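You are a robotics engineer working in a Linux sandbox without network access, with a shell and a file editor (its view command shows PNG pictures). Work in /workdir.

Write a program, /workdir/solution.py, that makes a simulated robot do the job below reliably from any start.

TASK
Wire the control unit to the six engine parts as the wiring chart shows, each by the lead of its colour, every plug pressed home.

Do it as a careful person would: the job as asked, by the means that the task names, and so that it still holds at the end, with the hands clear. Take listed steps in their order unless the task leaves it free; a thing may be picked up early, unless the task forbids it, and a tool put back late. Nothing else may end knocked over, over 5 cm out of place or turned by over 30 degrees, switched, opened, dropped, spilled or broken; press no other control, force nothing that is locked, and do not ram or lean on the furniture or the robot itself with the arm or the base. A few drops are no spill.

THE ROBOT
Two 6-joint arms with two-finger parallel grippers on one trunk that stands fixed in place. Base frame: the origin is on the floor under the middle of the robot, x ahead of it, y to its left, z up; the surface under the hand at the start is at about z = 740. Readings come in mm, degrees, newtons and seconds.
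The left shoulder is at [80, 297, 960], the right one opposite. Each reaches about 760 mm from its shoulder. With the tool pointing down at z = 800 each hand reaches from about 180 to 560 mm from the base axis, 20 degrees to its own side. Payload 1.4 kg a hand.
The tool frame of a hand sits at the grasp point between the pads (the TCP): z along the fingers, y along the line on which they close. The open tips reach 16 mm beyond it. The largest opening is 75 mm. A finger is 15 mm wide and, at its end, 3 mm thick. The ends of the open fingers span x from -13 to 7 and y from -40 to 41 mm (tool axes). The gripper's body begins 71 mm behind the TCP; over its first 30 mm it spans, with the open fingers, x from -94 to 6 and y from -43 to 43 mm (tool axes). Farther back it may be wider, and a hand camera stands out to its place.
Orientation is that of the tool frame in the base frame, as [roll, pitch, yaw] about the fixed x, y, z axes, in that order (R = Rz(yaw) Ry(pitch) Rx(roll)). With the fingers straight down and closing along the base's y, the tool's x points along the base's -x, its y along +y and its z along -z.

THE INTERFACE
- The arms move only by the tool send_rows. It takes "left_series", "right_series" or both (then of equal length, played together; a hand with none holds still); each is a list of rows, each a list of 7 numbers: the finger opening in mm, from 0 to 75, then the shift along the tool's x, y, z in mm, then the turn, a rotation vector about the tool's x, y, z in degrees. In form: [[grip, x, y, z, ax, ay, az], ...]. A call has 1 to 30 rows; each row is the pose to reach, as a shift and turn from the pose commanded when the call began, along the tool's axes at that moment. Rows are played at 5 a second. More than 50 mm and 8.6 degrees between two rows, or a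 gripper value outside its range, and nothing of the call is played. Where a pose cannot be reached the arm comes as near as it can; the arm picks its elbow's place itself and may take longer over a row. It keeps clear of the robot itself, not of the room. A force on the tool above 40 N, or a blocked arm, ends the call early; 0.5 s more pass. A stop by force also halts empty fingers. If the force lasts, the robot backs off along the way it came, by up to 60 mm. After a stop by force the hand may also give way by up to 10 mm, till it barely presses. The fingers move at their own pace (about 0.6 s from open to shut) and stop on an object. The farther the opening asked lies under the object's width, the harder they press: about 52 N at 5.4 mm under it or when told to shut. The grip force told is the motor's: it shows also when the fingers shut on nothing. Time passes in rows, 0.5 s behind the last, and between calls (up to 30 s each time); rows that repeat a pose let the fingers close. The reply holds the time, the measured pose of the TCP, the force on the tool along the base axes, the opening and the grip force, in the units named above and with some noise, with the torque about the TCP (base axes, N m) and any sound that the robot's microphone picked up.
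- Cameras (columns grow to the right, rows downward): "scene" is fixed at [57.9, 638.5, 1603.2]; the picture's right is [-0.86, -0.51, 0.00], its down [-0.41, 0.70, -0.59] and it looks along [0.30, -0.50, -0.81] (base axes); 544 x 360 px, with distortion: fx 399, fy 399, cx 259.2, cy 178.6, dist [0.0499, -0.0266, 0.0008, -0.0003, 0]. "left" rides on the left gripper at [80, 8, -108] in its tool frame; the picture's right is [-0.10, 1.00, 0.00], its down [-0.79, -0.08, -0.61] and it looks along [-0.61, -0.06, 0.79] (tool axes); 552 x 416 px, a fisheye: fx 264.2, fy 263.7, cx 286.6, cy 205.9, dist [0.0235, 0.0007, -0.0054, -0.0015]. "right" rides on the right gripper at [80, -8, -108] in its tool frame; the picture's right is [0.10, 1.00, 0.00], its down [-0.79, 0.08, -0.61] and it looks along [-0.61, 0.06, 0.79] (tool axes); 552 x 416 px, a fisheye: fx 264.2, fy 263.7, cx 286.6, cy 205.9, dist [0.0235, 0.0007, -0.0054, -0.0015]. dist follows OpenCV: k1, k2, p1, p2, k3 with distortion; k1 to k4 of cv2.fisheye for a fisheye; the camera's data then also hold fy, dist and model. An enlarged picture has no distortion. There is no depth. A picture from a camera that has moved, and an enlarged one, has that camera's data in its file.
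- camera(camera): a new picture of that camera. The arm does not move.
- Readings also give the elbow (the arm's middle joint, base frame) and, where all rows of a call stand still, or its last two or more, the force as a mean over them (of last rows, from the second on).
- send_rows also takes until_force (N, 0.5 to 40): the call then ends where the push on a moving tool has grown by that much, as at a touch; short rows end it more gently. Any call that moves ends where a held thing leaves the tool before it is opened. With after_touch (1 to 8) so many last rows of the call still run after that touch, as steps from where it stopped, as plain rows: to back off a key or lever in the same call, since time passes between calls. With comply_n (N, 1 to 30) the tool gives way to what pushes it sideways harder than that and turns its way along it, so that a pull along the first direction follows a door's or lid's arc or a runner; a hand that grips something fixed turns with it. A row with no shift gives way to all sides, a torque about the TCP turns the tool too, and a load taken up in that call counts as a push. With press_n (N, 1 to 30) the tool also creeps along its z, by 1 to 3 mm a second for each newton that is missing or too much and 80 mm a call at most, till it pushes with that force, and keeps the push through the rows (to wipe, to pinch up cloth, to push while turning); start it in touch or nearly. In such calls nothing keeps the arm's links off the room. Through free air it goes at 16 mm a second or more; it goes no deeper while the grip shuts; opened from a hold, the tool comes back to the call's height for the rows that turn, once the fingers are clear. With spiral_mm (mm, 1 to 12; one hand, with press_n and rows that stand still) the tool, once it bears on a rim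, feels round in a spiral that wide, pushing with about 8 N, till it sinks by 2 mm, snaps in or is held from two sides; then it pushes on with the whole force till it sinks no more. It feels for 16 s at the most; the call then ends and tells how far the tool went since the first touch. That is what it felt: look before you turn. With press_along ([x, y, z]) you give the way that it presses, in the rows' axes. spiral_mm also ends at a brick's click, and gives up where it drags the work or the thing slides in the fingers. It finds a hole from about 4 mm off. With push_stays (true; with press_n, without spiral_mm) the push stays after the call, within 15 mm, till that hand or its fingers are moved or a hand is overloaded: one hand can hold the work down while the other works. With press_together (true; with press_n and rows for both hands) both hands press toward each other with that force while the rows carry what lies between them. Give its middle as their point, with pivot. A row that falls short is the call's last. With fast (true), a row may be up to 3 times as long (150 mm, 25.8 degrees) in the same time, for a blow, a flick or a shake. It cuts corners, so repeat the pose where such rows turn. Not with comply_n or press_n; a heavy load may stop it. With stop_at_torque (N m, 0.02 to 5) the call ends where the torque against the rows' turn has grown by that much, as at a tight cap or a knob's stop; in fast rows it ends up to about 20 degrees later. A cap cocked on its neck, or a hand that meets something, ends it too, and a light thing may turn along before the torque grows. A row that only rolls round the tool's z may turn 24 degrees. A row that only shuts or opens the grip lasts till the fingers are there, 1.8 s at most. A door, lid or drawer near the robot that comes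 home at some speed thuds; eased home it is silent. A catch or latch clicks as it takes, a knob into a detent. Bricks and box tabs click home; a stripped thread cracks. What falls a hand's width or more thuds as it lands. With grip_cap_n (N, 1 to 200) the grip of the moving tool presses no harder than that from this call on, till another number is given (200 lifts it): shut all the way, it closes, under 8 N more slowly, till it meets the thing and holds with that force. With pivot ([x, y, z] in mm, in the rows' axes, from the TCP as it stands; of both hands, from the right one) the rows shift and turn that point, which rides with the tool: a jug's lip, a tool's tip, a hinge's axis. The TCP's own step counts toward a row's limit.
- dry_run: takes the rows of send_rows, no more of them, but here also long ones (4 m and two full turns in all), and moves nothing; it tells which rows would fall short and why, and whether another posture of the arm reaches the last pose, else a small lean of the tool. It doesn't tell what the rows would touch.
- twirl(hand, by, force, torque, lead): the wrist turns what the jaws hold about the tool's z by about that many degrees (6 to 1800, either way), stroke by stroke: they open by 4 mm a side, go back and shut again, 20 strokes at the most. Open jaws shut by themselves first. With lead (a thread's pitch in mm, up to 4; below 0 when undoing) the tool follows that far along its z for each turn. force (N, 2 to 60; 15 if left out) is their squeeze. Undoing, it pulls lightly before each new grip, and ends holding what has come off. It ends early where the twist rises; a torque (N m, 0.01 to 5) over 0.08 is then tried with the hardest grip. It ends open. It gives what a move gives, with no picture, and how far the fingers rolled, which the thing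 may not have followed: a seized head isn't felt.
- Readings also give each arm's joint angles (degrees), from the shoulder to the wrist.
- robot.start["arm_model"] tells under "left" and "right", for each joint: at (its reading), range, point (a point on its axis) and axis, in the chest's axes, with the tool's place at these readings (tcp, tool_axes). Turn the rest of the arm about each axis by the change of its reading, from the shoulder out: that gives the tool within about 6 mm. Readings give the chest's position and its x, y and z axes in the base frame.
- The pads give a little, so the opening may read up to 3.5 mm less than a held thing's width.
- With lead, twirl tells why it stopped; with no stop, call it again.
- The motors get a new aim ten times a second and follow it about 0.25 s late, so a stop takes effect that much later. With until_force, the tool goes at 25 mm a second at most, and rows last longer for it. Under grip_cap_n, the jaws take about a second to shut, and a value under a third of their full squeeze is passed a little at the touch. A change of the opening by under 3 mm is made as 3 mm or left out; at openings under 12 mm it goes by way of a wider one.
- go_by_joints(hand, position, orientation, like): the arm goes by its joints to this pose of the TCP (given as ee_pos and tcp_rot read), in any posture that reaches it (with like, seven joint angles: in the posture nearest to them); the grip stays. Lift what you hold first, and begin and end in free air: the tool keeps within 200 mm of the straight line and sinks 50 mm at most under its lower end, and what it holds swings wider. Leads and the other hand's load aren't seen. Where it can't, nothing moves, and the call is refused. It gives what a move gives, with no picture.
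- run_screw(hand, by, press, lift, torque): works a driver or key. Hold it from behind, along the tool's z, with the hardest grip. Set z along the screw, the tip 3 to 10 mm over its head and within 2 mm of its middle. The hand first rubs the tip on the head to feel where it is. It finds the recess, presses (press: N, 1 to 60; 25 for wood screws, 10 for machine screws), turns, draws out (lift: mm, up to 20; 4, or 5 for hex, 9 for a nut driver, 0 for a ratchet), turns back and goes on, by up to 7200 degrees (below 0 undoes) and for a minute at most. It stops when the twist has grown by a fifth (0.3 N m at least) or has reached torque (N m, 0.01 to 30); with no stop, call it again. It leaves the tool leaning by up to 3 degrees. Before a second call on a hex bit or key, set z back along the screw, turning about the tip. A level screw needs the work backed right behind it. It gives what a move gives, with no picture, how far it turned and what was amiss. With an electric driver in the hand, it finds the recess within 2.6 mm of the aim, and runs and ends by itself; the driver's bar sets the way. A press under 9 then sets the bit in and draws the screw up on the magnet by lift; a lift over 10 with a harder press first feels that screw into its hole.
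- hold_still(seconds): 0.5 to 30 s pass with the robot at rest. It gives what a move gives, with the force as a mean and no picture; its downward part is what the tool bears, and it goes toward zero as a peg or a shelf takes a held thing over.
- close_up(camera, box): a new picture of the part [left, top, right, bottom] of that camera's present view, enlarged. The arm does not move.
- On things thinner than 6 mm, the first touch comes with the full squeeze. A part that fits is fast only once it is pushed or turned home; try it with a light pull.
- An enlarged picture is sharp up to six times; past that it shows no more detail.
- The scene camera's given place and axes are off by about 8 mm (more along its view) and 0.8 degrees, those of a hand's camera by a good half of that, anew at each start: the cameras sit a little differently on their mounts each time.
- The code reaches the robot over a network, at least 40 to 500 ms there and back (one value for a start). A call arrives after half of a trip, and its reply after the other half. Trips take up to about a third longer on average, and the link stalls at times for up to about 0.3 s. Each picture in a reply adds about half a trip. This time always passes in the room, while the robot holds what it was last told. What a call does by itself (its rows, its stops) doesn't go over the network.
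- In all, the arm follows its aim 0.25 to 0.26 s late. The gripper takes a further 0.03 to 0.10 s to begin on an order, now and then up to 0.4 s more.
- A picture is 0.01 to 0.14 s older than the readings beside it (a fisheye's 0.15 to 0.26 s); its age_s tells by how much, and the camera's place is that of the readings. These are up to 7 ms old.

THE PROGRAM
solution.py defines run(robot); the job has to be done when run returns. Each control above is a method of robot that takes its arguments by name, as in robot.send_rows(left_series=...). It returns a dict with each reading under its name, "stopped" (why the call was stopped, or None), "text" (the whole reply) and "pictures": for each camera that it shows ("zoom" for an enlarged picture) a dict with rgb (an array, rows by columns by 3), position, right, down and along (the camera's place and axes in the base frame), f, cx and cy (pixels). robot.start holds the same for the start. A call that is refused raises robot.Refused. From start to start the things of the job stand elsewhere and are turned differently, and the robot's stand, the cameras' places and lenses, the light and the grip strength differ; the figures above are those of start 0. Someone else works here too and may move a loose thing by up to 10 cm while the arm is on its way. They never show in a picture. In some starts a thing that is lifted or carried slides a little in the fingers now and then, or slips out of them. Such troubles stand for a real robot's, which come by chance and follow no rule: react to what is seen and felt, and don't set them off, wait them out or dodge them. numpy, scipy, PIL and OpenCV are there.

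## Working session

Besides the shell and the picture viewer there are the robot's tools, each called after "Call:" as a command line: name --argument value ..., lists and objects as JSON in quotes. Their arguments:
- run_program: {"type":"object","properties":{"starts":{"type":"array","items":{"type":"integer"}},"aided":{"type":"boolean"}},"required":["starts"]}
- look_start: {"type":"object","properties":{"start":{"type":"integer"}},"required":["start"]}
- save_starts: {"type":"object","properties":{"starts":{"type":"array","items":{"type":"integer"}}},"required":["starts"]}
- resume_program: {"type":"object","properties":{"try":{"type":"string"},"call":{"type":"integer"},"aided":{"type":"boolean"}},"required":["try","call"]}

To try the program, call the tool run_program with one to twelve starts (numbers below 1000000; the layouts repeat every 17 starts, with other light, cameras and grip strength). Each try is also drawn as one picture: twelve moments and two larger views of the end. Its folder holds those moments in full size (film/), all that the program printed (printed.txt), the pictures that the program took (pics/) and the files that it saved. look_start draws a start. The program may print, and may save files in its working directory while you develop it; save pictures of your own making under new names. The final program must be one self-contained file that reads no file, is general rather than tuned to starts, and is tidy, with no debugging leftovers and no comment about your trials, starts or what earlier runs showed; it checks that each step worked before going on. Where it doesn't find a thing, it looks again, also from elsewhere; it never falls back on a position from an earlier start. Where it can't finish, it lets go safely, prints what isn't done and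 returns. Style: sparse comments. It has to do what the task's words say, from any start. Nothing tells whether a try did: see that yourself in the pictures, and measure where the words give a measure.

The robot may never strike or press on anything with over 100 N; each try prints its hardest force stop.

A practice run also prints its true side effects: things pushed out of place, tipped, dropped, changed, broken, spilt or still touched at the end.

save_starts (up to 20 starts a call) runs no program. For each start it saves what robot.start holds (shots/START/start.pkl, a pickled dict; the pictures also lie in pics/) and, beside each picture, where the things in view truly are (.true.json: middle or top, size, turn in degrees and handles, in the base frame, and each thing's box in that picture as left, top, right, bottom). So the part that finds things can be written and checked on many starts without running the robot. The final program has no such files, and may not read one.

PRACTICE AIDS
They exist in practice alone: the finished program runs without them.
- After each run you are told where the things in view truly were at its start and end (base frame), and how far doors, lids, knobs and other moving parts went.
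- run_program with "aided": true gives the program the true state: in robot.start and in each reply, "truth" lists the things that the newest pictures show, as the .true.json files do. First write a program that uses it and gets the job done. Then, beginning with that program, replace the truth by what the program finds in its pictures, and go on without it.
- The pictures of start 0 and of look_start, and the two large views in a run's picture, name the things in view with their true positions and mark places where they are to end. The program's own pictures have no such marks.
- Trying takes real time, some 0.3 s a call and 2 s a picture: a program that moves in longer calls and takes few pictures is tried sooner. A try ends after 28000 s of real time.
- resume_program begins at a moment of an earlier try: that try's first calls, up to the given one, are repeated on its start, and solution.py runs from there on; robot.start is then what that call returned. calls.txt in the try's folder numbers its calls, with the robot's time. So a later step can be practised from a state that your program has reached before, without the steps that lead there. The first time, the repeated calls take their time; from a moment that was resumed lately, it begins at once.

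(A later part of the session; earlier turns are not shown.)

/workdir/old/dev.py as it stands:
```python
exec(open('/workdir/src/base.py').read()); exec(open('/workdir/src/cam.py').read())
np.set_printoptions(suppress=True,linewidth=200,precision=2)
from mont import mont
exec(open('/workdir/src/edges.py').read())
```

```bash
cd /workdir; sed -n 1,290p src/k_job*
```

```text
# ---------------------------------------------------------------- the job

DEPTH = 12.5
HOME = 1.1
PUSHES = (22, 28, 34, 38)
SEEN_OFF = np.array([2., -.3, -1.2])
STATIONS = (460, 230, 0, -230, -460)
STEPS = 64


class Job:
    def __init__(self, robot):
        self.arms = left, right = [Arm(robot, name) for name in ('left', 'right')]
        left.partner, right.partner = right, left
        self.calibration = Calibration(self.arms)
        self.room = Room(self.calibration)
        self.planner = Planner(self.room, self.arms)
        self.parked, self.active = set(), right
        self.map = self.staged = None
        self.expected, self.laid, self.tried = {}, {}, []
        self.counts = Counter()
        self.plug = self.held = self.other = None

    # ---- getting about and looking

    def travel(self, arm, goal, grip=None):
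        if arm.partner not in self.parked:
            self.park(arm.partner)
        self.parked.discard(arm)
        self.active = arm
        if arm.room(arm.solve(goal)) < 0:
            raise Trouble(f'the {arm.name} arm cannot reach that far')
        arm.follow(self.room.route(arm, goal, max(arm.width, grip or 0), (130, 130)), grip, rest=1)
        if not arm.synced and goal[2, 3] > TABLE + 120:
            arm.sync()

    def park(self, arm):
        goal = frame(tool_axes(25 * DEG * arm.side, 12 * DEG), (290, 440 * arm.side, 1010))
        arm.follow(self.room.route(arm, goal, arm.width, (150, 150)))
        self.parked.add(arm)

    def sight(self, arm, slack):
        """Adds a sight of the bench to the calibration, if it is seen well."""
        view = arm.look()
        if not self.calibration.count(arm):
            T, information, share = search_bench(view) or (None, None, 0)
        else:
            T = fit_bench(view, inv(view.pose) @ self.room.bench, self.room.seated_plugs(), slack)[0]
            T, information, share = fit_bench(view, T, self.room.seated_plugs(), 4)
        if self.room.bench is not None and T is not None: log('sight', share, difference(self.room.bench, view.pose @ T) / (1, 1, 1, DEG, DEG, DEG))
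        if share > .45:
            self.calibration.add(view, T, information)

    def calibrate(self, arm):
        s = arm.side
        for x, y, z in ((350, 50 + 100 * s, 945), (320, 50 + 160 * s, 920), (380, 50 + 60 * s, 975), (330, 200 * s, 960)):
            self.travel(arm, frame(tool_axes(0, 38 * DEG), (x, y, z)), 75)
            self.sight(arm, 20)
            if arm not in self.calibration.fingers:
                place, share = fit_fingers(arm.zoom(apply(inv(arm.mount), (0, 0, 5)), 55))
                log('fingers', share, place)
                if share > .5:
                    self.calibration.fingers[arm] = place
            if self.calibration.count(arm) and arm in self.calibration.fingers:
                break
        else:
            raise Trouble(f'the {arm.name} camera has no good view of the bench')
        for p, heading, tilt, slack in (((-180, 200 * s, 150), 0, 42, 20), ((-130, -30 * s, 120), 45, 40, 12),
                                        ((-130, 30 * s, 120), -45, 40, 8), ((-100, 110 * s, 180), 0, 15, 8)):
            p = apply(self.room.bench, p) - Y * (self.room.bench[1, 3] - 150 * s) * .5
            goal = frame(tool_axes(heading * DEG, tilt * DEG), p)
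            if arm.room(arm.solve(goal)) > 0:
                self.travel(arm, goal)
                self.sight(arm, slack)

    def overlook(self, y):
        """Takes a camera to where it looks down on the table round this y of the map."""
        x, y, _ = self.room.on_table((-265, np.clip(y, -480, 480)))
        arm = self.active if y * self.active.side > 40 else self.arms[int(y < 0)]
        for tilt, ahead in ((8, 0), (12, 0), (16, 20), (20, 30), (16, 60), (20, 80), (28, 0)):
            goal = frame(tool_axes(0, tilt * DEG), (x + ahead, y, 985))
            if arm.room(arm.solve(goal)) > 4 * DEG:
                break
        self.travel(arm, goal, 75)
        return arm

    def survey(self, stations=STATIONS):
        self.map = Survey(self.room)
        for y in stations[::self.active.side]:
            self.map.add(self.overlook(y).look())
        return self.map

    def locate(self, colour):
        """The loose plugs of a colour."""
        wanted, plugs = len(self.room.free_sockets(colour)), []
        for stations in [self.expected.get(colour, 0.)], STATIONS:
            for full, place in self.survey(stations).blobs(colour)[:wanted + 2]:
                plug = Plug(colour, self.room.on_table(place, BODY[2]))
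                if len(plugs) == wanted or full < .55 and plugs or any(norm(plug.place - other.place) < 16 for other in plugs):
                    continue
                arm = self.active if abs(self.active.pose[1, 3] - plug.place[1]) < 170 else self.overlook(place[1])
                if plug.look(arm, 14) and all(norm(plug.place - other.place) > 12 for other in plugs):
                    plugs.append(plug)
            if len(plugs) == wanted:
                break
        return plugs

    # ---- leads

    def haul(self, arm, corners, colour, least, stride):
        """Follows a path with a lead in the fingers, as long as it stays there and comes along freely."""
        path = [q for a, b in zip([arm.q] + corners, corners) for q in arm.steps(a, b, stride)]
        for first in range(0, len(path), 5):
            part = path[first:first + 5]
            arm.follow(part, stride=40)
            lag = norm(arm.pose[:3, 3] - arm.true_pose(part[-1])[:3, 3])
            if lag > 12: log('lag', lag, arm.force)
            if arm.width < least:
                raise Trouble(f'the {colour} lead slipped out of the fingers')
            if lag > 20:
                arm.follow(path[max(first - 3, 0):first + 4][::-1], stride=36)
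                raise Trouble(f'the {colour} lead is caught')

    def move_lead(self, colour, pinch, path, middle):
        arm = pinch.arm
        self.tried.append(pinch.place)
        self.travel(arm, shifted(pinch.pose, Z * 48), PINCH_OPENING)
        near = Survey(self.room)
        near.add(arm.look())
        shifts = np.mgrid[-14:15, -14:15].reshape(2, -1).T
        fits = on_map(cv2.GaussianBlur(near.cables[colour], (0, 0), 1), pinch.shape + shifts[:, None]).mean(1) - norm(shifts) / 100
        log('recentre', fits.max(), shifts[fits.argmax()])
        if fits.max() < .35:
            raise Trouble(f'the {colour} lead is no longer there')
        goal = shifted(pinch.pose, self.room.bench[:3, :2] @ shifts[fits.argmax()])
        arm.glide(shifted(goal, Z * 30), stride=7)
        for rise in (16, 6, -2.5):
            arm.creep(goal[:3, 3] + Z * rise - arm.pose[:3, 3], 4)
        arm.set_grip(0)
        log('pinch', arm.width, arm.pose[:3, 3] - goal[:3, 3])
        if not .7 < arm.width < 5.5:
            raise Trouble(f'the fingers did not get the {colour} cable alone')
        self.expected[colour] = middle[1]
        self.haul(arm, path[:7], colour, .4, 24)
        arm.play([arm.aim] * 4)
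        arm.follow(path[7:], stride=16, rest=1)
        self.tried.pop()
        self.let_go(arm, PINCH_OPENING)

    def arrange(self, colour):
        """Makes one move toward this lead's lying on top, ready to be wired, with no other lead in its area."""
        mover = Mover(self.planner, self.survey())
        if not mover.legs[colour]:
            raise Trouble(f'no loose {colour} plug in sight')
        self.expected[colour] = mover.legs[colour][0][0, 1]
        blockers = mover.blockers(colour) if colour in mover.loose else []
        for other in blockers + [colour]:
            first = mover.uppermost(other)
            if (first != colour or other != colour) and self.counts['cleared', colour, first] < 2:
                self.counts['cleared', colour, first] += 1
                move = mover.plan(first, False, self.tried)
                if move:
                    log('PLAN park', first, move[0].arm.name, move[0].place, move[0].goal)
                    return self.move_lead(first, *move)
        self.counts['staged', colour] += 1
        move = mover.plan(colour, True, self.tried)
        if move or self.counts['staged', colour] > 2:
            self.staged = colour
        move = move or mover.plan(colour, False, self.tried)
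        if not move:
            self.staged = colour
            raise Trouble(f'no way to move the {colour} lead')
        log('PLAN stage', colour, self.staged, move[0].arm.name, move[0].place, move[0].goal)
        self.move_lead(colour, *move)

    # ---- plugs

    def pick(self, arm, plug, grasp, repeats):
        """Takes a plug and lifts it clear of the table."""
        def tool(rise, offset=0.):
            T = shifted(grasp.tool(plug.pose), Z * rise + unit(plug.pose[:3, 0] * (1, 1, 0)) * offset)
            if self.room.clearance(T, OPENING) < -1:
                raise Trouble(f'no room for the hand at the {plug.colour} plug')
            return T

        self.travel(arm, tool(48), OPENING)
        if not plug.look(arm, 14):
            raise Trouble(f'the {plug.colour} plug is no longer there')
        arm.glide(tool(34), stride=7)
        arm.creep(tool(22)[:3, 3] - arm.pose[:3, 3], 5)
        if not plug.look(arm, 6) or norm(difference(arm.pose, tool(22))[3:]) > 15 * DEG:
            raise Trouble(f'the {plug.colour} plug has moved')
        crowding, offset, rise = plug.landing()
        if repeats:
            offset, rise = (offset, -24, 0, 22)[repeats % 4], 4
        if offset:
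            arm.creep(tool(20, offset)[:3, 3] - arm.pose[:3, 3], 5)
        for goal in [tool(rise + 9, offset), tool(rise, offset)] + [tool(rise, offset / 3)] * bool(offset):
            arm.creep(goal[:3, 3] - arm.pose[:3, 3], 4)
        for _ in range(3):
            miss = tool(rise)[:3, 3] - arm.pose[:3, 3]
            if norm(miss * (1, 1, 1.6)) < 2.5 or arm.pose[2, 3] - arm.true_pose(arm.aim)[2, 3] > 14:
                break
            arm.creep(miss)
        log('down', crowding, offset, rise, difference(plug.pose, shifted(plug.pose, arm.pose[:3, 3] - tool(rise)[:3, 3]))[:3], arm.force)
        if tool(rise)[2, 3] - arm.pose[2, 3] < -4:
            raise Trouble(f'the fingers do not get down beside the {plug.colour} plug')
        held = inv(arm.pose) @ plug.pose
        arm.set_grip(0)
        log('grip', arm.width)
        if not (17.5 < arm.width < 20.3 or 11.5 < arm.width < 14.5):
            raise Trouble(f'the {plug.colour} plug is not held squarely')
        along = unit(held[:3, 0] * (1, 0, 1))
        across = np.c_[along, Y, np.cross(along, Y)] @ about(0, np.pi / 2 * (arm.width < 16))
        self.plug, self.held = plug, frame(across, held[:3, 3] * (1, 0, 1))
        nose = apply(inv(self.room.bench), apply(plug.pose, X * NOSE_TIP))[0]
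        back = -plug.pose[:3, 0] * 26 * (plug.covered() or offset < 0) - X * max(nose + 42, 0)
        if norm(back):
            arm.creep(back * (1, 1, 0) + Z * 7, 7)
        arm.creep(Z * 45, 9)
        self.check_held(arm, arm.zoom(apply(inv(arm.mount), self.held[:3, 3]), 40))

    def check_held(self, arm, view):
        """Measures how the plug sits between the fingers."""
        T = inv(arm.mount) @ self.held
        spread = [8, .7, 8, .02, .1, .02] if arm.width > 16 else [8, 8, .7, .02, .02, .1]
        score, start = match_held(view, T, self.plug.colour)
        fits = [fit_plug(view, pose, self.plug.colour, spread, 2, frame(pose[:3, :3], T[:3, 3])) for pose in (T, start)]
        fit, share = fits[int(fits[1][1] > fits[0][1] + .03)]
        log('held', score, fits[0][1], fits[1][1], difference(T, fit) / (1, 1, 1, DEG, DEG, DEG), arm.width)
        if arm.width < 10 or score + share < .5 or share < .33:
            raise Trouble(f'the {self.plug.colour} plug does not sit in the fingers')
        self.held = arm.mount @ fit

    def carry(self, arm, goal):
        self.haul(arm, self.room.route(arm, goal, OPENING, (100, 100)), self.plug.colour, 10, 22)

    def lay_down(self, arm):
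        colour, earlier = self.plug.colour, self.laid.setdefault(self.plug.colour, [])
        goal = self.planner.resting_place(arm, self.plug, self.held, self.other, self.map.gaps(set(CHART) - {colour}), earlier)
        earlier.append(self.room.mapped((goal @ self.held)[:3, 3]))
        log('lay', earlier[-1], np.array(attitude(goal @ self.held)) / DEG, arm.width)
        self.carry(arm, shifted(goal, Z * 30))
        for rise in (12, 1.5):
            arm.creep(goal[:3, 3] + Z * rise - arm.pose[:3, 3], 5)
        self.expected[colour] = earlier[-1][1]
        if arm.width < 16:
            self.plug = None
            arm.set_grip(22)
            arm.creep(sideways(goal, self.held), 4)
        self.let_go(arm)

    def let_go(self, arm, grip=OPENING - 3):
        self.plug = None
        arm.set_grip(grip)
        arm.creep(Z * 45 - X * 10, 8)

    def measure(self, arm, name, socket):
        """Measures the socket's place and the plug's seat in the fingers in one enlarged picture."""
        camera, mouth = arm.pose @ arm.mount, frame(p=Y * SOCKETS[name])
        view = arm.zoom((apply(inv(camera) @ socket, Z * 4) + apply(inv(arm.mount), self.held[:3, 3])) / 2, 44)
        self.check_held(arm, view)
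        bench = socket @ inv(mouth)
        T, _, share = fit_bench(view, inv(camera) @ bench, self.room.seated_plugs() + [inv(bench) @ arm.pose @ self.held], 3)
        log('bench', share, difference(socket, camera @ T @ mouth) / (1, 1, 1, DEG, DEG, DEG))
        if share > .4:
            socket = frame(socket[:3, :3], (camera @ T @ mouth)[:3, 3])
        log('nose', self.nose(arm, socket), difference(socket, arm.pose @ self.held)[3:] / DEG, arm.force)
        return socket

    def nose(self, arm, socket):
        """How far the nose is into the socket, to its left and above its middle."""
        return apply(inv(socket) @ arm.pose @ self.held, X * NOSE_TIP) - SEEN_OFF

    def press(self, arm, start, depths, forces):
        """Presses along the socket, one row for each depth beyond the start and its force."""
        way, point = self.room.bench[:3, 0], apply(self.held, NOSE)
        aims = [arm.leaning(arm.inverse(shifted(start, way * depth)), point, way * force) for depth, force in zip(depths, forces)]
        before = arm.pose
        try:
            arm.play(aims)
        except Trouble as trouble:
            log('press stop', trouble)
        log('press', max(forces), arm.pose[:3, 3] - before[:3, 3], arm.force, 'snap' in arm.sounds and 'snap')

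    def entered(self, arm, socket):
        depth, side, up = self.nose(arm, socket)
        return depth > 0 and abs(side) < 2.2 and abs(up) < 1.6

    def insert(self, arm, name):
```

```bash
cd /workdir; sed -n 290,520p src/k_job*; cat src/z_dev*
```

```text
    def insert(self, arm, name):
        socket = self.room.bench @ frame(p=Y * SOCKETS[name])
        # The approach slants where the first joint would otherwise stand still, within its play.
        azimuth = arm.solve(self.room.socket(name) @ inv(self.held))[0]
        slant = np.copysign(max(.4 - abs(azimuth), 0), azimuth)

        def target(gap):
            return np.array([-gap, slant * max(gap - 3, 0), -.2])

        def tool(gap):
            return socket @ frame(p=target(gap) - X * NOSE_TIP) @ inv(self.held)

        def advance(gap, gain=1.):
            arm.creep(socket[:3, :3] @ ((target(gap) - self.nose(arm, socket)) * (1, gain, gain)))

        self.carry(arm, tool(64))
        self.sight(arm, 5)
        socket = self.measure(arm, name, self.room.bench @ frame(p=Y * SOCKETS[name]))
        for _ in range(4):
            if not self.planner.serves(arm, name, self.held, 2):
                break
            arm.glide(tool(48), stride=4)
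            advance(35)
            for gap, gain in ((23, 1), (12, .9), (3.5, .8)):
                socket = self.measure(arm, name, socket)
                advance(gap, gain)
            socket = self.measure(arm, name, socket)
            if np.abs(self.nose(arm, socket)[1:]).max() < 3:
                advance(-1.5, .8)
                log('touch', self.nose(arm, socket))
                socket, start = self.feel_in(arm, name, socket)
                if self.entered(arm, socket):
                    if not self.press_home(arm, name, socket, start):
                        break
                    self.room.seated[name] = self.plug.colour
                    return self.let_go(arm)
                self.press(arm, start, (1, 0, 0), (3, 1, 0))
            for gap in (10, 60):
                arm.creep(socket[:3, 0] * (-gap - self.nose(arm, socket)[0]), 3 if gap < 20 else 8)
            arm.glide(tool(64))
        raise Trouble(f'the {self.plug.colour} plug does not go into socket {name}')

    def feel_in(self, arm, name, socket):
        """Presses lightly, and slides a nose that bears on the rim toward the opening."""
        start = arm.forward(arm.aim)
        self.press(arm, start, np.linspace(0, 2, 6), (1, 2, 3, 4, 5, 5))
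        socket = self.measure(arm, name, socket)
        for _ in range(3):
            miss = self.nose(arm, socket) * (0, 1, 1)
            if self.entered(arm, socket) or norm(miss) > 5:
                break
            start = shifted(start, -socket[:3, :3] @ miss)
            self.press(arm, start, (1, 0, 0, 1, 2, 2), (2, 0, 0, 3, 5, 5))
            socket = self.measure(arm, name, socket)
        return socket, start

    def press_home(self, arm, name, socket, start, pushes=PUSHES):
        """Presses harder and harder until the plug snaps in, and tells whether it did."""
        arm.heard('snap')
        for top in pushes:
            way = np.clip(DEPTH - self.nose(arm, socket)[0], 3, 9)
            rising, falling = np.linspace(6, top, 7), np.linspace(top, 0, 7)[1:]
            self.press(arm, start, np.r_[np.linspace(2, way, 7), [way] * 9], np.r_[rising, top, top, falling, 0])
            if arm.heard('snap'):
                return True
            socket, start = self.measure(arm, name, socket), arm.forward(arm.q)
            if not self.entered(arm, socket):
                break
        return False

    # ---- checking

    def protrusion(self, name):
        """How far the right plug stands out of a socket, seen from aside, or None if it is not seen there."""
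        plug, colour, gaps = frame(p=(-BODY[0], SOCKETS[name], 0)), COLOURS[name], []
        for arm, goal in islice(self.planner.outlooks(name, self.active), 3):
            self.travel(arm, goal, 75)
            back = inv(arm.pose @ arm.mount)
            view = arm.zoom(apply(back @ self.room.socket(name), X * 10), 55)
            T, _, sure = fit_bench(view, back @ self.room.bench, self.room.seated_plugs() + [plug], 6)
            score, start = Patch(view, (T @ plug)[:3, 3], colour).match(T @ plug, 12)
            fit, share = fit_plug(view, start, colour, [8, 1, 1, .05, .05, .08], prior=T @ plug, seated=True)
            gap = HOME - difference(T @ plug, fit)[0]
            log('audit', name, arm.name, sure, score, share, difference(T @ plug, fit) / (1, 1, 1, DEG, DEG, DEG))
            if score + share > .7 and share > .35:
                gaps.append(gap)
                if sure > .5 and share > .5 and gap < 1.2:
                    return gap
        return np.median(gaps) if gaps else None

    def press_again(self, name, gap, pushes):
        """Takes hold of a plug that sticks in its socket and presses it home."""
        arm, grasp = self.planner.servers(name)[0]
        self.travel(arm, self.room.socket(name, gap) @ inv(grasp.held) @ frame(p=-50 * Z), OPENING)
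        self.sight(arm, 5)
        goal = self.room.socket(name, gap) @ inv(grasp.held)
        for back in (28, 14, 5, 0):
            arm.creep(apply(goal, -back * Z) - arm.pose[:3, 3], 4)
        arm.set_grip(0)
        log('again', arm.width, arm.pose[:3, 3] - goal[:3, 3])
        if arm.width < 17:
            raise Trouble(f'the fingers missed the plug in socket {name}')
        self.plug, self.held = Plug(COLOURS[name], goal[:3, 3]), grasp.held
        try:
            socket = self.measure(arm, name, self.room.bench @ frame(p=Y * SOCKETS[name]))
            self.press_home(arm, name, socket, arm.forward(arm.q), pushes)
        finally:
            self.let_go(arm)

    def audit(self, names):
        """Looks whether plugs are home in these sockets, and presses those that stand out."""
        for name in names:
            gap = self.protrusion(name)
            for tries in (1, 2, 3):
                if gap is None or gap < 1.2 and name in self.room.seated:
                    break
                log('TROUBLE audit', name, gap)
                self.room.seated[name] = COLOURS[name]
                self.attempt(self.press_again, name, max(gap, 0), PUSHES[:tries])
                gap = self.protrusion(name)
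            if gap is None or gap > 2:
                log('TROUBLE audit: not home', name, gap)
                self.room.seated.pop(name, None)

    # ---- the whole

    def advance(self, colour):
        """Takes the next step toward wiring a lead."""
        whole = len(self.room.free_sockets(colour)) == 2
        if whole and self.staged != colour:
            return self.arrange(colour)
        options, plugs = [], self.locate(colour)
        if len(plugs) < len(self.room.free_sockets(colour)) and self.counts['pressed', colour]:
            self.counts['pressed', colour] = 0
            return self.audit(CHART[colour])
        for plug in plugs:
            other = next((other for other in plugs if other is not plug), None)
            repeats = sum(norm(place - self.room.mapped(plug.place)) < 15 for place in self.tried)
            options += [(cost + 3 * repeats, plug, other, repeats, *way) for cost, *way in self.planner.options(plug, other)]
        cost, plug, other, repeats, arm, grasp, name = min(options, key=lambda option: option[0], default=[np.inf] + [None] * 6)
        log('best', cost, name)
        if cost > 9 and (not options or self.counts['staged', colour] < 3 + self.counts['failed', colour] / 2 and not on_edge(plug.pose)):
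            self.staged = None
            return self.arrange(colour)
        log('PLAN', colour, self.room.mapped(plug.place), heading_of(plug.pose) / DEG, arm.name, grasp.name, name, cost)
        seats = [self.room.socket(name)[:3, 3] for name in CHART[colour] if name in self.room.seated]
        self.other = (seats + [(other or plug).place])[0]
        self.tried.append(self.room.mapped(plug.place))
        self.pick(arm, plug, grasp, repeats)
        self.tried.pop()
        if name is None or arm.width < 16 or not self.planner.serves(arm, name, self.held, 2):
            return self.lay_down(arm)
        self.counts['pressed', colour] += 1
        self.insert(arm, name)
        log('SEATED', name)
        self.expected[colour] = self.room.mapped(self.other)[1]
        self.tried.clear()
        self.laid.clear()

    def recover(self):
        """Lays down what the hand holds and lifts it clear."""
        arm = self.active
        if self.plug is not None and arm.width > 10:
            with suppress(Trouble):
                gap = apply(inv(self.room.bench) @ arm.pose @ self.held, X * NOSE_TIP)[0]
                if gap > -45:
                    arm.creep(-self.room.bench[:3, 0] * (gap + 45), 4)
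                return self.lay_down(arm)
        if arm.grip < 10 and arm.width > .4 and arm.pose[2, 3] > TABLE + 35:
            place = np.clip(self.room.mapped(arm.pose[:3, 3]), (-230, -540), (-110, 540))
            path = dangling(self.room, arm, [(self.room.on_table(place, 25), heading_of(arm.pose) + np.pi)])
            if path:
                arm.follow(path, stride=15)
        if arm.grip < 10 or arm.pose[2, 3] < TABLE + 60:
            self.let_go(arm)

    def attempt(self, step, *arguments):
        """Takes a step and tells whether it worked; if not, the hand is freed for another try."""
        try:
            step(*arguments)
            return True
        except Trouble as trouble:
            log('TROUBLE', trouble)
        for _ in range(2):
            try:
                self.recover()
                break
            except Trouble as trouble:
                log('TROUBLE in recover', trouble)
                self.plug = None
        return False

    def prepare(self):
        for arm in self.arms[::-1]:
            if not any(self.attempt(self.calibrate, arm) for _ in range(3)):
                raise Trouble(f'the {arm.name} camera does not make out the bench')
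        log('BENCH', self.room.bench[:3, 3])

    def wire(self):
        checked = False
        for _ in range(STEPS):
            left = [colour for colour in ORDER if self.room.free_sockets(colour)]
            if any([arm.heard('pop') for arm in self.arms]) or not left:
                if checked:
                    return
                checked = self.attempt(self.audit, sorted(self.room.seated, key=SOCKETS.get)) and len(self.room.seated) == len(SOCKETS)
                continue
            colour = min(left, key=lambda colour: self.counts['steps', colour] // 16)
            self.counts['steps', colour] += 1
            self.counts['failed', colour] += not self.attempt(self.advance, colour)

    def finish(self):
        for arm in self.arms:
            any(self.attempt(self.park, arm) for _ in range(3))
        missing = [f'{COLOURS[name]} plug in socket {name}' for name in SOCKETS if name not in self.room.seated]
        print('Not done: ' + ', '.join(missing) + '.' if missing else 'All twelve plugs are home.')


def run(robot):
    job = Job(robot)
    try:
        job.prepare()
        job.wire()
    except Trouble as trouble:
        print(f'Giving up: {trouble}.')
    job.finish()

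# ---- development wrapper
import pickle, traceback, glob, os, copy, time as _time
_OUT = None
def _r(v):
    if isinstance(v, (float, np.floating)): return round(float(v), 2)
    if isinstance(v, (list, tuple)): return '(' + ' '.join(str(_r(x)) for x in v) + ')'
    return v
def log(*a):
    if _OUT is not None:
        with np.printoptions(suppress=True, precision=2, linewidth=200):
            print(f'[{len(_REC.calls)}]', *[_r(v) for v in a], file=_OUT, flush=True)

def _strip(r):
    r = dict(r)
    r['pictures'] = {k: {a: b for a, b in p.items() if a != 'rgb'} for k, p in r.get('pictures', {}).items()}
    return r

def _load(d):
    start, calls = pickle.load(open(d + '/log.pkl', 'rb'))
    fs = sorted((f for f in glob.glob(d + '/pics/*.png') if '/000_' not in f), key=lambda f: int(f.split('/')[-1].split('_')[0]))
    todo = [p for c in calls if c[0] in ('camera', 'close_up') for p in c[2].get('pictures', {}).values() if 'file' not in p]
    for p, f in zip(todo, fs[len(fs) - len(todo):]): p['file'] = f
    return start, calls

_ARM = 'errors aim way grip synced q width force readings sounds'.split()
def _dump(job):
    c = job.calibration; n = job.arms.index
    return copy.deepcopy(dict(arms=[{k: getattr(a, k) for k in _ARM} for a in job.arms], sights=[(n(s[0]), *s[1:]) for s in c.sights],
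        fingers={n(a): v for a, v in c.fingers.items()}, bench=c.bench, seated=job.room.seated, parked=[n(a) for a in job.parked], active=n(job.active),
        job={k: getattr(job, k) for k in 'staged expected laid tried counts'.split() if hasattr(job, k)}))
def _restore(job, s):
    A = job.arms; c = job.calibration
    for a, d in zip(A, s['arms']): a.__dict__.update(d)
    c.sights = [(A[x[0]], *x[1:]) for x in s['sights']]; c.fingers = {A[k]: v for k, v in s['fingers'].items()}; c.bench = s['bench']
    job.room.seated = s['seated']; job.parked = {A[k] for k in s['parked']}; job.active = A[s['active']]; job.__dict__.update(s['job'])

class Recorder:
    def __init__(s, robot, start, past):
        s.robot, s.start, s.Refused, s.calls, s.past = robot, start, robot.Refused, list(past), past
    def __getattr__(s, name):
        def call(**kw):
            try:
                r = getattr(s.robot, name)(**kw)
            except s.Refused as e:
                s.calls.append((name, kw, {'refused': str(e)})); raise
            s.calls.append((name, kw, _strip(r)))
            return r
        return call

_STATES = {}
_advance = Job.advance
def _adv(self, colour):
    _STATES[len(_REC.calls)] = _dump(self); log('STEP', colour)
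    return _advance(self, colour)
Job.advance = _adv
_audit = Job.audit
def _aud(self, names):
    _STATES[len(_REC.calls)] = _dump(self); log('STEP audit')
    return _audit(self, names)
Job.audit = _aud

_run = run
def run(robot):
    global _OUT, _REC
    start, past = robot.start, []
    if robot.start['time_s'] > 0:
        for line in open('/workdir/resume.txt'):
            d, n = line.split()
            start, past = _load('/workdir/runs/' + d); past = past[:int(n)]
            last = [c[2]['time_s'] for c in past if 'time_s' in c[2]][-1]
            if abs(last - robot.start['time_s']) < .2: break
        else: raise SystemError('no such state')
        state = pickle.load(open('/workdir/runs/' + d + '/states.pkl', 'rb'))[int(n)]
        Job.prepare = lambda job: _restore(job, state)
    _OUT = open('out.txt', 'w'); _REC = Recorder(robot, start, past)
    t = _time.process_time()
    try:
        _run(_REC)
    except Exception:
        print(traceback.format_exc()[-400:]); traceback.print_exc(file=_OUT)
    finally:
        log('cpu', _time.process_time() - t)
        pickle.dump((start, _REC.calls), open('log.pkl', 'wb')); pickle.dump(_STATES, open('states.pkl', 'wb')); _OUT.close()
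```

```bash
cd /workdir; cat summ.py key.sh rng.sh maps.py pics.py t39.py t40.py; ls runs | tail -30; python3 summ.py 027
```

```text
import sys,glob,re,collections
for d in sorted(glob.glob('runs/'+sys.argv[1]+'_*'),key=lambda d:int(d.split('start')[1])):
    L=open(d+'/out.txt').read().split('\n'); n=int(d.split('start')[1]); out=[]
    for l in L:
        w=l.split()
        if len(w)<2: continue
        if w[1]=='PLAN' and w[2] in('park','stage'): out.append(w[2][0]+w[3][0].upper())
        elif w[1]=='SEATED': out.append('+'+w[2][:2])
        elif w[1]=='lay': out.append('lay'+('E' if float(w[-1])<16 else ''))
        elif w[1]=='TROUBLE': out.append('!'+w[0]+' '.join(w[2:])[:60].replace('the ','')+'!')
        elif w[1]=='HEARD' and w[2]!='snap': out.append('*'+w[0]+' '.join(w[2:]))
        elif 'Error' in l: out.append(l)
        elif w[1]=='cpu': out.append(w[0])
    print(n,f'L{n%17}',' '.join(out)[:int(sys.argv[2]) if len(sys.argv)>2 else 700],'|',open(d+'/printed.txt').read().strip()[-60:].replace('All twelve plugs are home.','OK'))
#!/bin/bash
# key.sh RUNDIR : key lines
grep -hE "PLAN|TROUBLE|SEATED|lay |REGRIP|order|stop|cpu|pop|Error|Refused|BENCH" runs/$1/out.txt | cut -c1-150
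#!/bin/bash
# rng.sh RUN lo hi [grep pattern]
awk -v lo=$2 -v hi=$3 '{n=substr($1,2)+0; if(n>=lo&&n<=hi)print}' runs/$1/out.txt | grep -E "${4:-.}" | cut -c1-140 | head -45
"""maps.py RUN lo hi: every survey (wide pictures in a row of overviews) as a picture strip"""
from dev import *
import copy
_z=open('/workdir/src/z_dev.py').read(); exec(_z[_z.index('_ARM ='):_z.index('class Recorder')])
def at(d,n=10**9):
    """job in the saved state at or before call n, and a generator of views"""
    rb=Replay(d); job=Job(rb); S=pickle.load(open(rb.d+'/states.pkl','rb')); k=max(k for k in S if k<=n); _restore(job,S[k]); rb.i=k
    def gen(want):
        for i,(n,kw,r) in enumerate(rb.calls):
            if n in('camera','close_up'):
                if i in want: yield i,View(picture(rb.d,i,rb.calls)[1],job.arms[kw['camera']=='right'])
            elif 'left_width' in r:
                for a in job.arms: a.read(r)
    return job,gen,rb
if __name__=='__main__':
  ims=[]
  for d,lo,hi in zip(*[iter(sys.argv[1:])]*3):
    job,gen,rb=at(d); calls=rb.calls
    idx=[i for i,c in enumerate(calls) if c[0]=='camera' and max(int(lo),26)<=i<=int(hi) and c[1]['camera']!='scene']
    rgb=None; last=-9
    def flush():
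        if rgb is not None:
            o=np.clip(rgb,0,255).astype(np.uint8)[28:205,20:660,::-1][::-1,::-1].copy(); o=cv2.resize(o,None,fx=1.2,fy=1.2); cv2.putText(o,f'{d[-2:]} {last}',(3,14),0,.5,(0,255,255),1); ims.append(o)
    for i,v in gen(idx):
        if v.arm.pose[2,3]<930 or v.width<60: continue
        if i-last>4: flush(); rgb=np.zeros((*CELLS.shape[:2],3),np.float32); rng=np.full(CELLS.shape[:2],700.)
        last=i
        P=apply(inv(v.pose)@job.room.bench,np.dstack([CELLS,np.full(CELLS.shape[:2],-44.7)])); ok=norm(P)<rng; ok[ok]=v.sees(P[ok],4.)
        rgb[ok]=sample(v.rgb,v.project(P))[ok]; rng[ok]=norm(P)[ok]
    flush()
  mont(ims,'v/m.png',2,rot=False)
"""pics.py RUN cols scale calls... : montage of the last picture at or before each call number (w123 = wide only)"""
from dev import *
d,start,calls=load(sys.argv[1]); ims=[]
for a in sys.argv[4:]:
    kinds=('camera',) if a[0]=='w' else ('camera','close_up'); n=int(a.lstrip('w'))
    i=max(i for i in range(min(n,len(calls))) if calls[i][0] in kinds)
    k,p=picture(d,i,calls); im=p['rgb'][...,::-1]
    if k!='scene': im=im[::-1,::-1]
    s=float(sys.argv[3])*416/im.shape[0]; im=cv2.resize(im,None,fx=s,fy=s,interpolation=cv2.INTER_AREA if s<1 else cv2.INTER_CUBIC)
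    cv2.putText(im,f'{i+1} {calls[i][1]["camera"][0]}',(3,14),0,.5,(0,255,255),2); ims.append(im)
mont(ims,'v/m.png',int(sys.argv[2]),rot=False)
from maps import *
job,gen,rb=at(sys.argv[1],int(sys.argv[2]))
for n in map(int,sys.argv[2:]):
    c=rb.calls[n-1]; h='left' if 'left_series' in c[1] else 'right'; a=job.arms[h=='right']; a.read(c[2]); T,P,_=a.chain(a.q+a.bent(a.q))
    print(n,h,a.q/DEG,a.force,c[2]['stopped']); print(apply(inv(job.room.bench),np.r_[P[2:5],[T[:3,3]]]), c[2]['text'][:400] if not c[2]['stopped'] else '')
from dev import *
import re
for d in sorted(glob.glob('runs/02[37]_*')):
    d=d[5:]
    for i,a,aims,q0,q1,r,kw in moves(d):
        if 'out of reach' in r['text']:
            t=r['text']; t=t[t.index('out of reach')+48:].split('\n')[0]; k=int(re.search(r'row (\d+)',t).group(1)); T=a.forward(aims[k])
            print(d,i+1,a.name,np.round(aims[k]/DEG),T[:3,3].round(),'cam',apply(T,(108,0,-120)).round(),len(aims)-1,t[:150])
020_start3
020_start5
020_start8
021_start0
021_start1
021_start11
021_start2
022_start0
022_start3
022_start5
022_start8
023_start0
023_start1
023_start2
023_start5
024_start2
025_start2
026_start2
027_start20
027_start21
027_start22
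027_start23
027_start24
027_start25
027_start26
027_start27
027_start28
027_start29
027_start30
027_start31
20 L3 pW pW sR +PE layE layE ![217]left arm stopped short: stopped in row 9 (left hand): th! layE +2 sB +1 +AI pO sG +OX +4 pO sY +CR +3 sO +TH +5 sW sW ![843]white plug has moved! ![862]white plug is not held squarely! +6 +CO [967] | OK
21 L4 pW sR +2 +PE sB +1 +AI sG +OX +4 sY ![407]right arm stopped short: out of reach! +CR +3 sO +TH +5 sW +6 +CO [727] | OK
22 L5 pW sR +2 sR +PE sB +AI *[283]pop ![302]blue plug does not sit in fingers! lay ![318]audit: not home 2 None! +2 +1 pO sG ![449]left arm stopped short: out of reach! +OX +4 sY +CR +3 sO +TH +5 sW +CO ![810]fingers do not get down beside white plug! +6 ![867]audit 5 1.77! [898] | OK
23 L6 pW pO sR ![148]fingers do not get down beside red plug! +2 +PE pY sB +AI +1 sG +OX +4 sY +3 +CR pW sO ![687]orange plug does not go into socket THROTTLE! lay +5 +TH sW sW +CO +6 [960] | OK
24 L7 pG pW sR +PE +2 pO pO sB +1 +AI pW sG *[460]thud +OX +4 sY +CR +3 sO ![629]left arm stopped short: out of reach! sO sO ![705]left arm stopped short: out of reach! sO +TH +5 ![829]no loose white plug in sight! ![840]no loose white plug in sight! ![851]no loose white plug in sight! ![862]no loose white plug in sight! ![873]no loose white plug in sight! ![884]no loose white plug in sight! ![895]no loose white plug in sight! ![906]no loose white plug in sight! ![917]no loose white plug in sight! ![928]no loose white plug in sight! ![939]no loose white plug in sight! ![950]no loose white plug in sight! ![961]no loose white plug in sight! ![972]no loose white plug in sight! ![983]no loose white pl | Not done: white plug in socket 6, white plug in socket COIL.
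25 L8 pW pO *[86]thud ![86]left arm stopped short: stopped in row 5 (left hand): th! pO ![104]orange lead is no longer there! pR sR ![157]fingers did not get red cable alone! ![192]red plug does not sit in fingers! lay ![232]red plug is not held squarely! layE +2 sR +PE sB +AI +1 pO sG +OX +4 sY +CR +3 sO +TH +5 sW +6 ![898]white plug is not held squarely! +CO [970] | OK
26 L9 pG pO sR +2 +PE sB sB ![244]right arm stopped short: out of reach! sB +1 sB ![357]left arm stopped short: stopped in row 8 (left hand): th! ![363]blue plug is no longer there! sB ![381]blue lead is no longer there! ![389]left arm stopped short: stopped in row 7 (left hand): th! sB ![408]blue lead is no longer there! ![416]left arm stopped short: stopped in row 8 (left hand): th! sB ![435]blue lead is no longer there! ![440]blue plug is no longer there! sB ![457]blue lead is no longer there! ![462]blue plug is no longer there! sB ![479]blue lead is no longer there! pW sG +OX +4 sY +CR +3 sO +TH +5 sW +6 sW *[934]thud sW ![966]white lead is no longer there! +CO ![1032]blue plug is no longer th | Not done: blue plug in socket AIR, blue plug in socket 1.
27 L10 pW pG pO sR +2 +PE sB +AI +1 sG +OX +4 sY +CR +3 sO +5 +TH sW +6 ![749]right arm stopped short: stopped in row 3 (right hand): ! +CO [822] | OK
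28 L11 pW pW pG sR +2 +PE ![243]no way to move blue lead! ![258]no way to move blue lead! ![274]no way to move blue lead! ![290]no way to move blue lead! ![306]no way to move blue lead! ![322]no way to move blue lead! lay +1 ![400]blue plug has moved! sB +AI sG +OX +4 sY +CR +3 sO +TH +5 sW +6 +CO [937] | OK
29 L12 pW sR sR +2 +PE pO sB +1 +AI sG ![366]left arm stopped short: out of reach! +4 ![420]green plug is not held squarely! +OX sY +CR +3 sO +5 +TH sW +6 +CO [815] | OK
30 L13 pW ![54]white lead slipped out of fingers! pO sR ![107]red lead slipped out of fingers! +PE +2 pO sB +1 +AI sG +OX +4 sY +CR +3 sO +TH ![623]fingers do not get down beside orange plug! sO ![653]orange lead is caught! ![681]no room for hand at orange plug! sO sO sO lay ![843]orange plug has moved! +5 ![917]no way to move white lead! ![933]no way to move white lead! ![949]no way to move white lead! ![965]no way to move white lead! ![981]no way to move white lead! ![997]no way to move white lead! layE lay +6 ![1124]white lead is caught! lay *[1127]pop *[1128]pop ![1139]audit THROTTLE 2.52! ![1172]audit: not home 1 None! ![1180]audit: not home AIR None! sB *[1201]pop ![1201]fingers did not get b | Not done: white plug in socket 6.
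31 L14 pW pO pW *[123]thud sR +PE +2 sB +1 +AI pW pO sG +OX +4 sY +CR +3 sO +5 +TH sW +CO ![804]right arm stopped short: stopped in row 1 (right hand): ! +6 [878] | OK
```

```bash
cd /workdir; cp -r src old/src027; python3 maps.py 027_start24 0 480; cat dev.py | head -70
```

```text
import glob,pickle,json,os,sys,time
for _f in sorted(glob.glob('/workdir/src/[a-y]_*.py')): exec(compile(open(_f).read(),_f,'exec'))
np.set_printoptions(suppress=True,linewidth=200,precision=2)
from mont import mont
class Fake:
    def __init__(s,start): s.start=start
def start_of(n): return pickle.load(open(f'/workdir/shots/{n}/start.pkl','rb'))
def draw(view,pts,col=(255,0,255),im=None,r=18):
    if im is None: im=np.clip(view.rgb[...,::-1],0,255).astype(np.uint8).copy()
    for u in view.project(pts):
        if np.abs(u).max()<3000: cv2.circle(im,(int(u[0]*16),int(u[1]*16)),r,col,-1,cv2.LINE_AA,4)
    return im
def eul(T): return Rotation.from_matrix(T[:3,:3]).as_euler('xyz',degrees=True)
def label(im,t):
    im=im[::-1,::-1].copy(); cv2.putText(im,str(t),(4,18),0,.6,(0,255,255),2); return im
def log(*a): print(*[round(float(v), 2) if isinstance(v, (float, np.floating)) else v for v in a])
_z=open('/workdir/src/z_dev.py').read(); exec(_z[_z.index('def _load'):_z.index('class Recorder')]); exec(_z[_z.index('def _r('):_z.index('def log')])
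def log(*a): print(*[_r(v) for v in a])
def load(d):
    d=glob.glob(f'/workdir/runs/{d}')[0]; return (d,*_load(d))
def picture(d,i,calls):
    (k,p),=calls[i][2]['pictures'].items(); p=dict(p); p['rgb']=cv2.imread(p['file'])[...,::-1].copy(); return k,p
class Replay:
    class Refused(Exception): pass
    class End(BaseException): pass
    def __init__(s,d,stop=None): s.d,s.start,s.calls=load(d); s.i=0; s.stop=stop or len(s.calls)
    def __getattr__(s,name):
        def call(**kw):
            if s.i>=s.stop or s.calls[s.i][0]!=name: raise s.End(f'{s.i} {name}')
            r=dict(s.calls[s.i][2])
            if r.get('pictures') and name in('camera','close_up'): k,p=picture(s.d,s.i,s.calls); r['pictures']={k:p}
            s.i+=1
            if 'refused' in r: raise s.Refused(r['refused'])
            return r
        return call

def views(d):
    d,start,calls=load(d); rb=Fake(start); arms={h:Arm(rb,h) for h in('left','right')}
    def gen():
        for i,(n,kw,r) in enumerate(calls):
            if n in('camera','close_up'): yield i,View(picture(d,i,calls)[1],arms[kw['camera']])
            elif 'left_width' in r:
                for a in arms.values(): a.read(r)
    return arms,gen()
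def truth(s):
    out={}
    for c in('left','right','scene'):
        j=json.load(open(f'/workdir/shots/{s}/pics/000_{c}.true.json'))
        for t in (j if isinstance(j,list) else j['things']):
            if 'plug' in t['name']: out[(t['name'].split()[0],*np.round(t['centre'][:2]))]=t
    return [(k[0],np.array(t['centre']),t) for k,t in out.items()]
def moves(d):
    """yield arm, list of row aims, q before, q after, reply, kw (assumes no resync)"""
    d,start,calls=load(d); rb=Fake(start); arms={h:Arm(rb,h) for h in('left','right')}
    for i,(n,kw,r) in enumerate(calls):
        if n=='go_by_joints' and 'refused' not in r:
            a=arms[kw['hand']]; a.aim=a.inverse(frame(Rotation.from_euler('xyz',kw['orientation'],degrees=True).as_matrix(),kw['position'])); a.read(r)
        if n!='send_rows' or 'refused' in r: continue
        for h,a in arms.items():
            q0=a.q.copy(); a.read(r)
            if h+'_series' in kw:
                S=a.forward(a.aim); aims=[a.aim]+[a.inverse(nudged(S,np.array(row[1:])*(1,1,1,DEG,DEG,DEG))) for row in kw[h+'_series']]; a.aim=aims[-1]
                yield i,a,aims,q0,a.q.copy(),r,kw
                if r['stopped']: a.aim=a.q.copy()
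def replay(d,stop,extra=None,hook=None):
    """runs the program on a recorded try up to a call; returns nothing, use hooks"""
    g=globals()
    if extra: exec(compile(open(extra).read(),extra,'exec'),g)
    if hook: hook(g)
    rb=Replay(d,stop); g['RB']=rb
```

View /workdir/v/m.png

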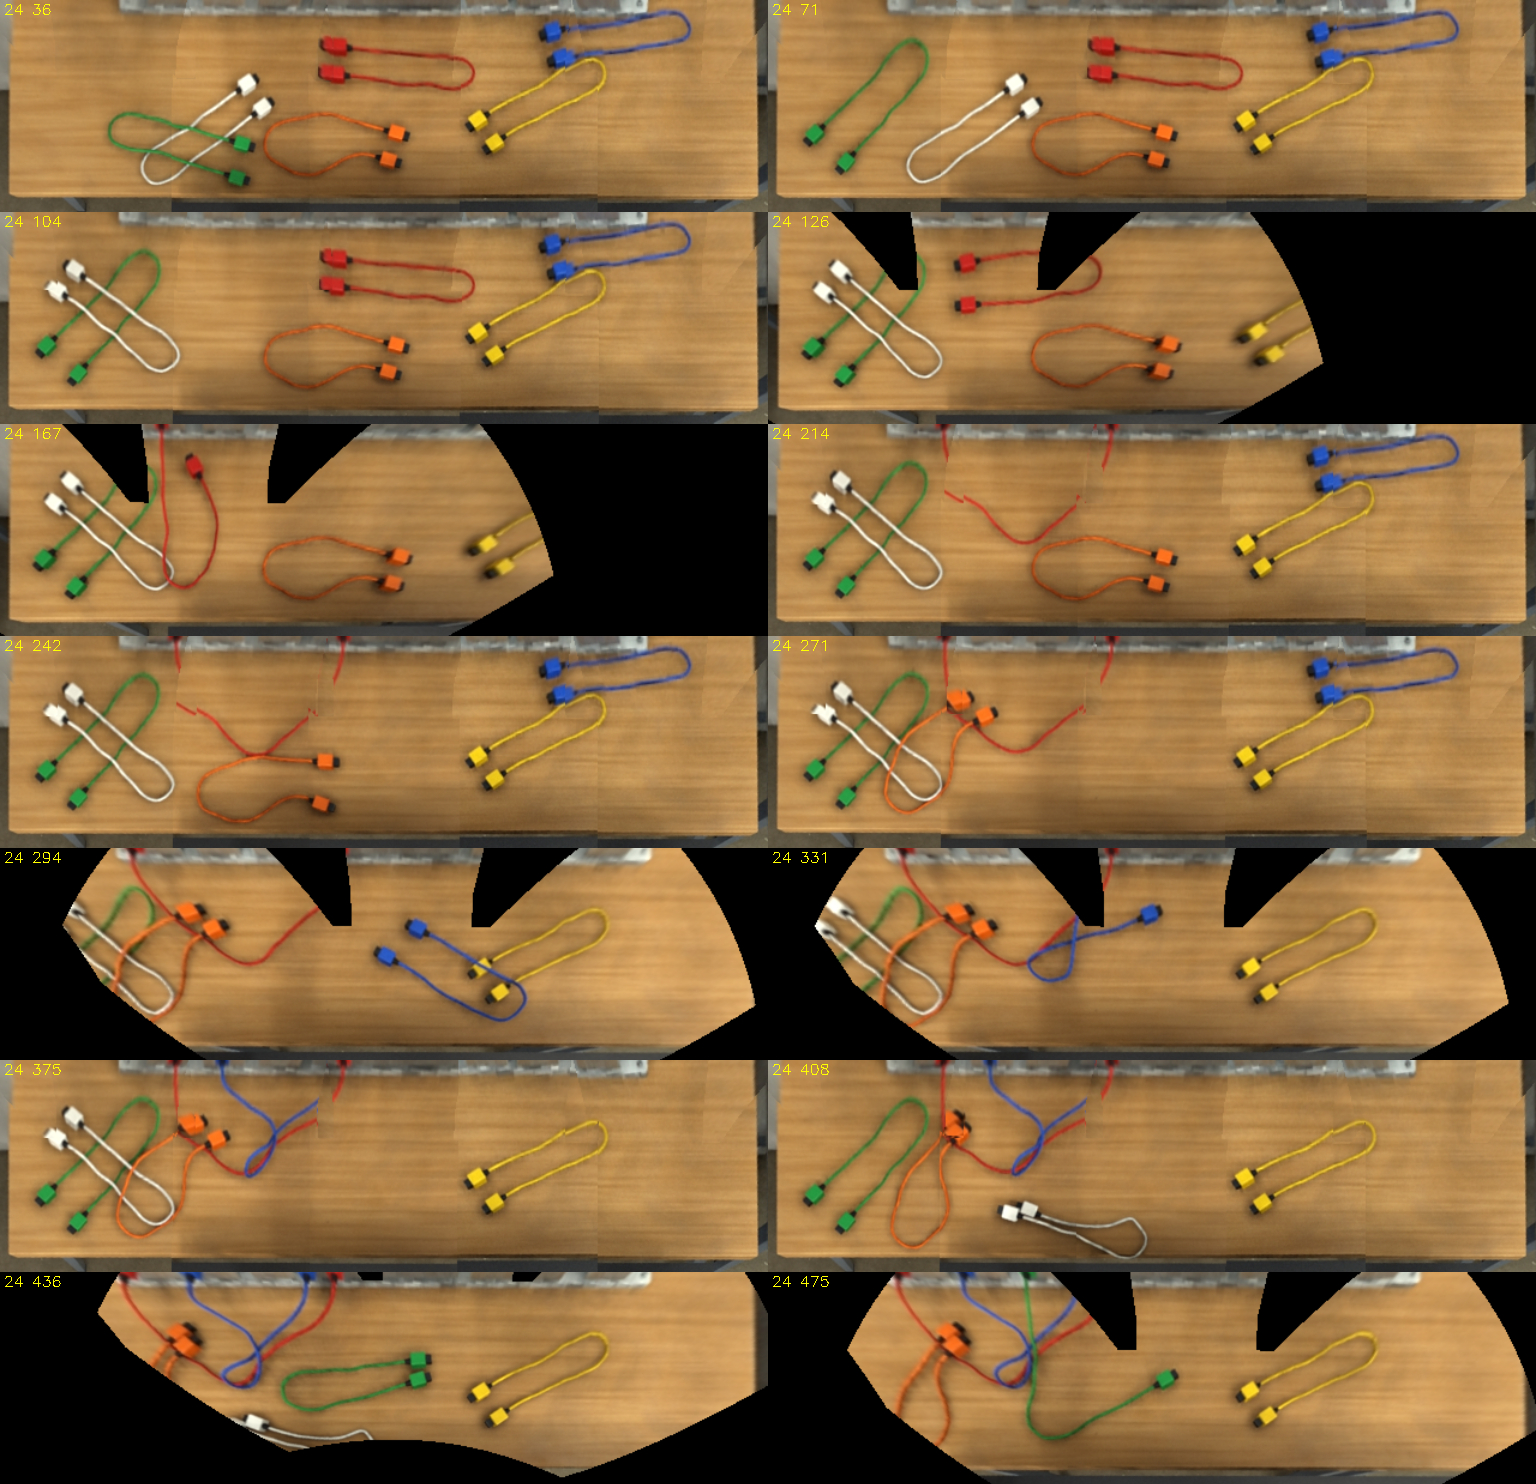

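```bash
cd /workdir; ./rng.sh 027_start25 66 110; echo; ./rng.sh 027_start31 105 135; echo; ./rng.sh 027_start22 262 304 | cut -c1-120
```

```text
[69] legs blue ((1.99 [ -70. -226.]) (1.99 [ -26. -238.]))
[69] legs red ((1.93 [-72.  86.]) (1.79 [-118.  106.]))
[69] legs yellow ((1.99 [-184. -264.]) (1.98 [-232. -260.]) (1.55 [-198. -414.]) (1.5 [-188. -302.]))
[69] legs green ((1.98 [-200.  216.]) (1.96 [-244.  204.]))
[69] legs orange ((1.95 [-184. -130.]) (1.9 [-226. -112.]) (1.73 [-112.   16.]) (1.7 [-154.  -74.]))
[69] legs white ((1.97 [-60. 428.]) (1.95 [-88. 398.]))
[69] blockers ((0.26 orange))
[69] over red orange 9 -1.1
[69] PLAN park orange left [-145.67   75.7 ] ([-160.  280.] 90.0 265.0 8.5 4.49)
[73] recentre 0.85 [1 0]
[78] pinch 2.5 [ 7.44 -5.27  4.4 ]
[86] HEARD thud
[86] TROUBLE the left arm stopped short: stopped in row 5 (left hand): the held thing left the tool; the commanded pose is now the measured 
[88] STEP red
[101] legs blue ((1.99 [ -26. -238.]) (1.98 [ -72. -226.]))
[101] legs red ((1.84 [-40. 148.]) (1.79 [-48. 106.]))
[101] legs yellow ((1.99 [-184. -264.]) (1.98 [-230. -260.]) (1.52 [-188. -304.]) (1.51 [-196. -422.]))
[101] legs green ((1.94 [-244.  206.]) (1.67 [-194.  212.]))
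[101] legs orange ((1.95 [-156.  136.]) (1.79 [-252.  152.]) (1.67 [-156.  172.]) (1.37 [-218.  192.]))
[101] legs white ((1.97 [-62. 430.]) (1.96 [-90. 400.]))
[101] blockers ((0.55 orange))
[101] over red orange 13 -1.6
[101] over green orange 4 -1.55
[101] PLAN park orange left [-133.37  353.53] ([-160.  310.] 100.0 245.0 1.0 4.17)
[104] recentre 0.0 [0 0]
[104] TROUBLE the orange lead is no longer there
[104] STEP red

[106] legs blue ((1.98 [  -8. -290.]) (1.98 [ -48. -274.]))
[106] legs red ((1.95 [-52.  68.]) (1.89 [-8. 66.]))
[106] legs yellow ((1.99 [-120. -182.]) (1.99 [-166. -172.]) (1.5 [-130. -218.]) (1.5 [-138. -246.]))
[106] legs green ((1.97 [-210.  222.]) (1.96 [-256.  218.]))
[106] legs orange ((1.88 [-176.  510.]) (1.87 [-156.  432.]) (1.83 [-144.  512.]) (1.02 [ -8. -18.]))
[106] legs white ((1.76 [-94. 392.]) (1.65 [-58. 430.]))
[106] blockers ((0.5 orange))
[106] over white orange 11 1.31
[106] PLAN park white left [-238.26  555.87] ([-235. -110.] 90.0 245.0 1.0 4.08)
[110] recentre 0.66 [-8 -3]
[115] pinch 3.0 [0.74 3.77 3.73]
[123] HEARD thud
[134] STEP red

[263] SEATED AIR
[263] STEP blue
[266] inspect blue 0.22 0.86 [423.69 110.15 748.92] [-33.07  17.81  -1.23]
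[266] best 5.92 1
[266] PLAN blue [-62.55  77.77] -33.07 left (38 False 0) 1 5.92
[268] inspect blue 0.68 0.93 [421.12 111.11 751.62] [-33.01  18.27  -1.1 ]
[271] inspect blue 0.68 0.89 [422.03 110.91 751.01] [-33.04  17.84  -0.74]
[278] down 0.34 -28 0.0 [-6.13 -1.51 -3.54] [-15.    7.7  11.3]
[279] grip 18.9
[282] held 0.43 0.82 0.82 [ 2.43  0.07  0.22 -0.09 -0.83  0.27] 18.9
[283] HEARD pop
[286] sight 0.79 [-0.12 -0.98  0.64 -0.1   1.71  0.01]
[287] held 0.27 0.78 0.78 [ 0.72  0.08 -0.78  0.16  2.47 -0.08] 18.9
[287] bench 0.89 [ 0.93 -0.42  0.63 -0.06  0.08  0.02]
[287] nose [-68.18   2.17  -2.8 ] [ 0.48  3.   -0.17] [-0.2  0.   2. ]
[290] held 0.23 0.7 0.7 [-0.08 -0.03  0.03  0.09  0.02 -0.05] 18.9
[290] bench 0.77 [-0.9   1.79  0.03 -0.09  0.18  0.09]
[290] nose [-31.98  -2.71   0.17] [ 0.4  -0.24  0.15] [-4.   1.3 -0.1]
[292] held 0.3 0.74 0.74 [ 0.03  0.05  0.04 -0.02 -0.04  0.02] 18.9
[292] bench 0.73 [ 0.55  0.53  0.76 -0.03  0.3   0.09]
[292] nose [-31.73  -0.21  -5.1 ] [ 0.65  1.22 -0.31] [-3.8  0.2  0.4]
[294] held 0.32 0.79 0.79 [-0.1  -0.02 -0.    0.08  0.04  0.06] 18.9
[294] bench 0.71 [ 1.14  0.85  0.78 -0.06  0.2   0.04]
[294] nose [-32.24   4.02 -12.68] [ 1.9   5.51 -0.81] [-7.8  0.9  0. ]
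[296] held 0.34 0.85 0.85 [ 0.05  0.03 -0.03 -0.04 -0.09  0.18] 18.9
[296] bench 0.63 [ 0.85 -0.02  1.04 -0.07 -0.02 -0.01]
[296] nose [-31.63  10.45 -17.74] [ 4.1  11.18 -0.97] [-13.6   4.1  -0.5]
[302] held 0.03 0.46 0.25 [ 0.82 -0.04 -0.45  0.07  0.23 -0.22] 18.9
[302] TROUBLE the blue plug does not sit in the fingers
[303] lay [-85.   0.] [-38.77   0.    -0.  ] 18.9
```

```bash
cd /workdir; python3 maps.py 027_start25 0 260 027_start31 90 170 027_start22 170 345
```

```text
(no output)
```

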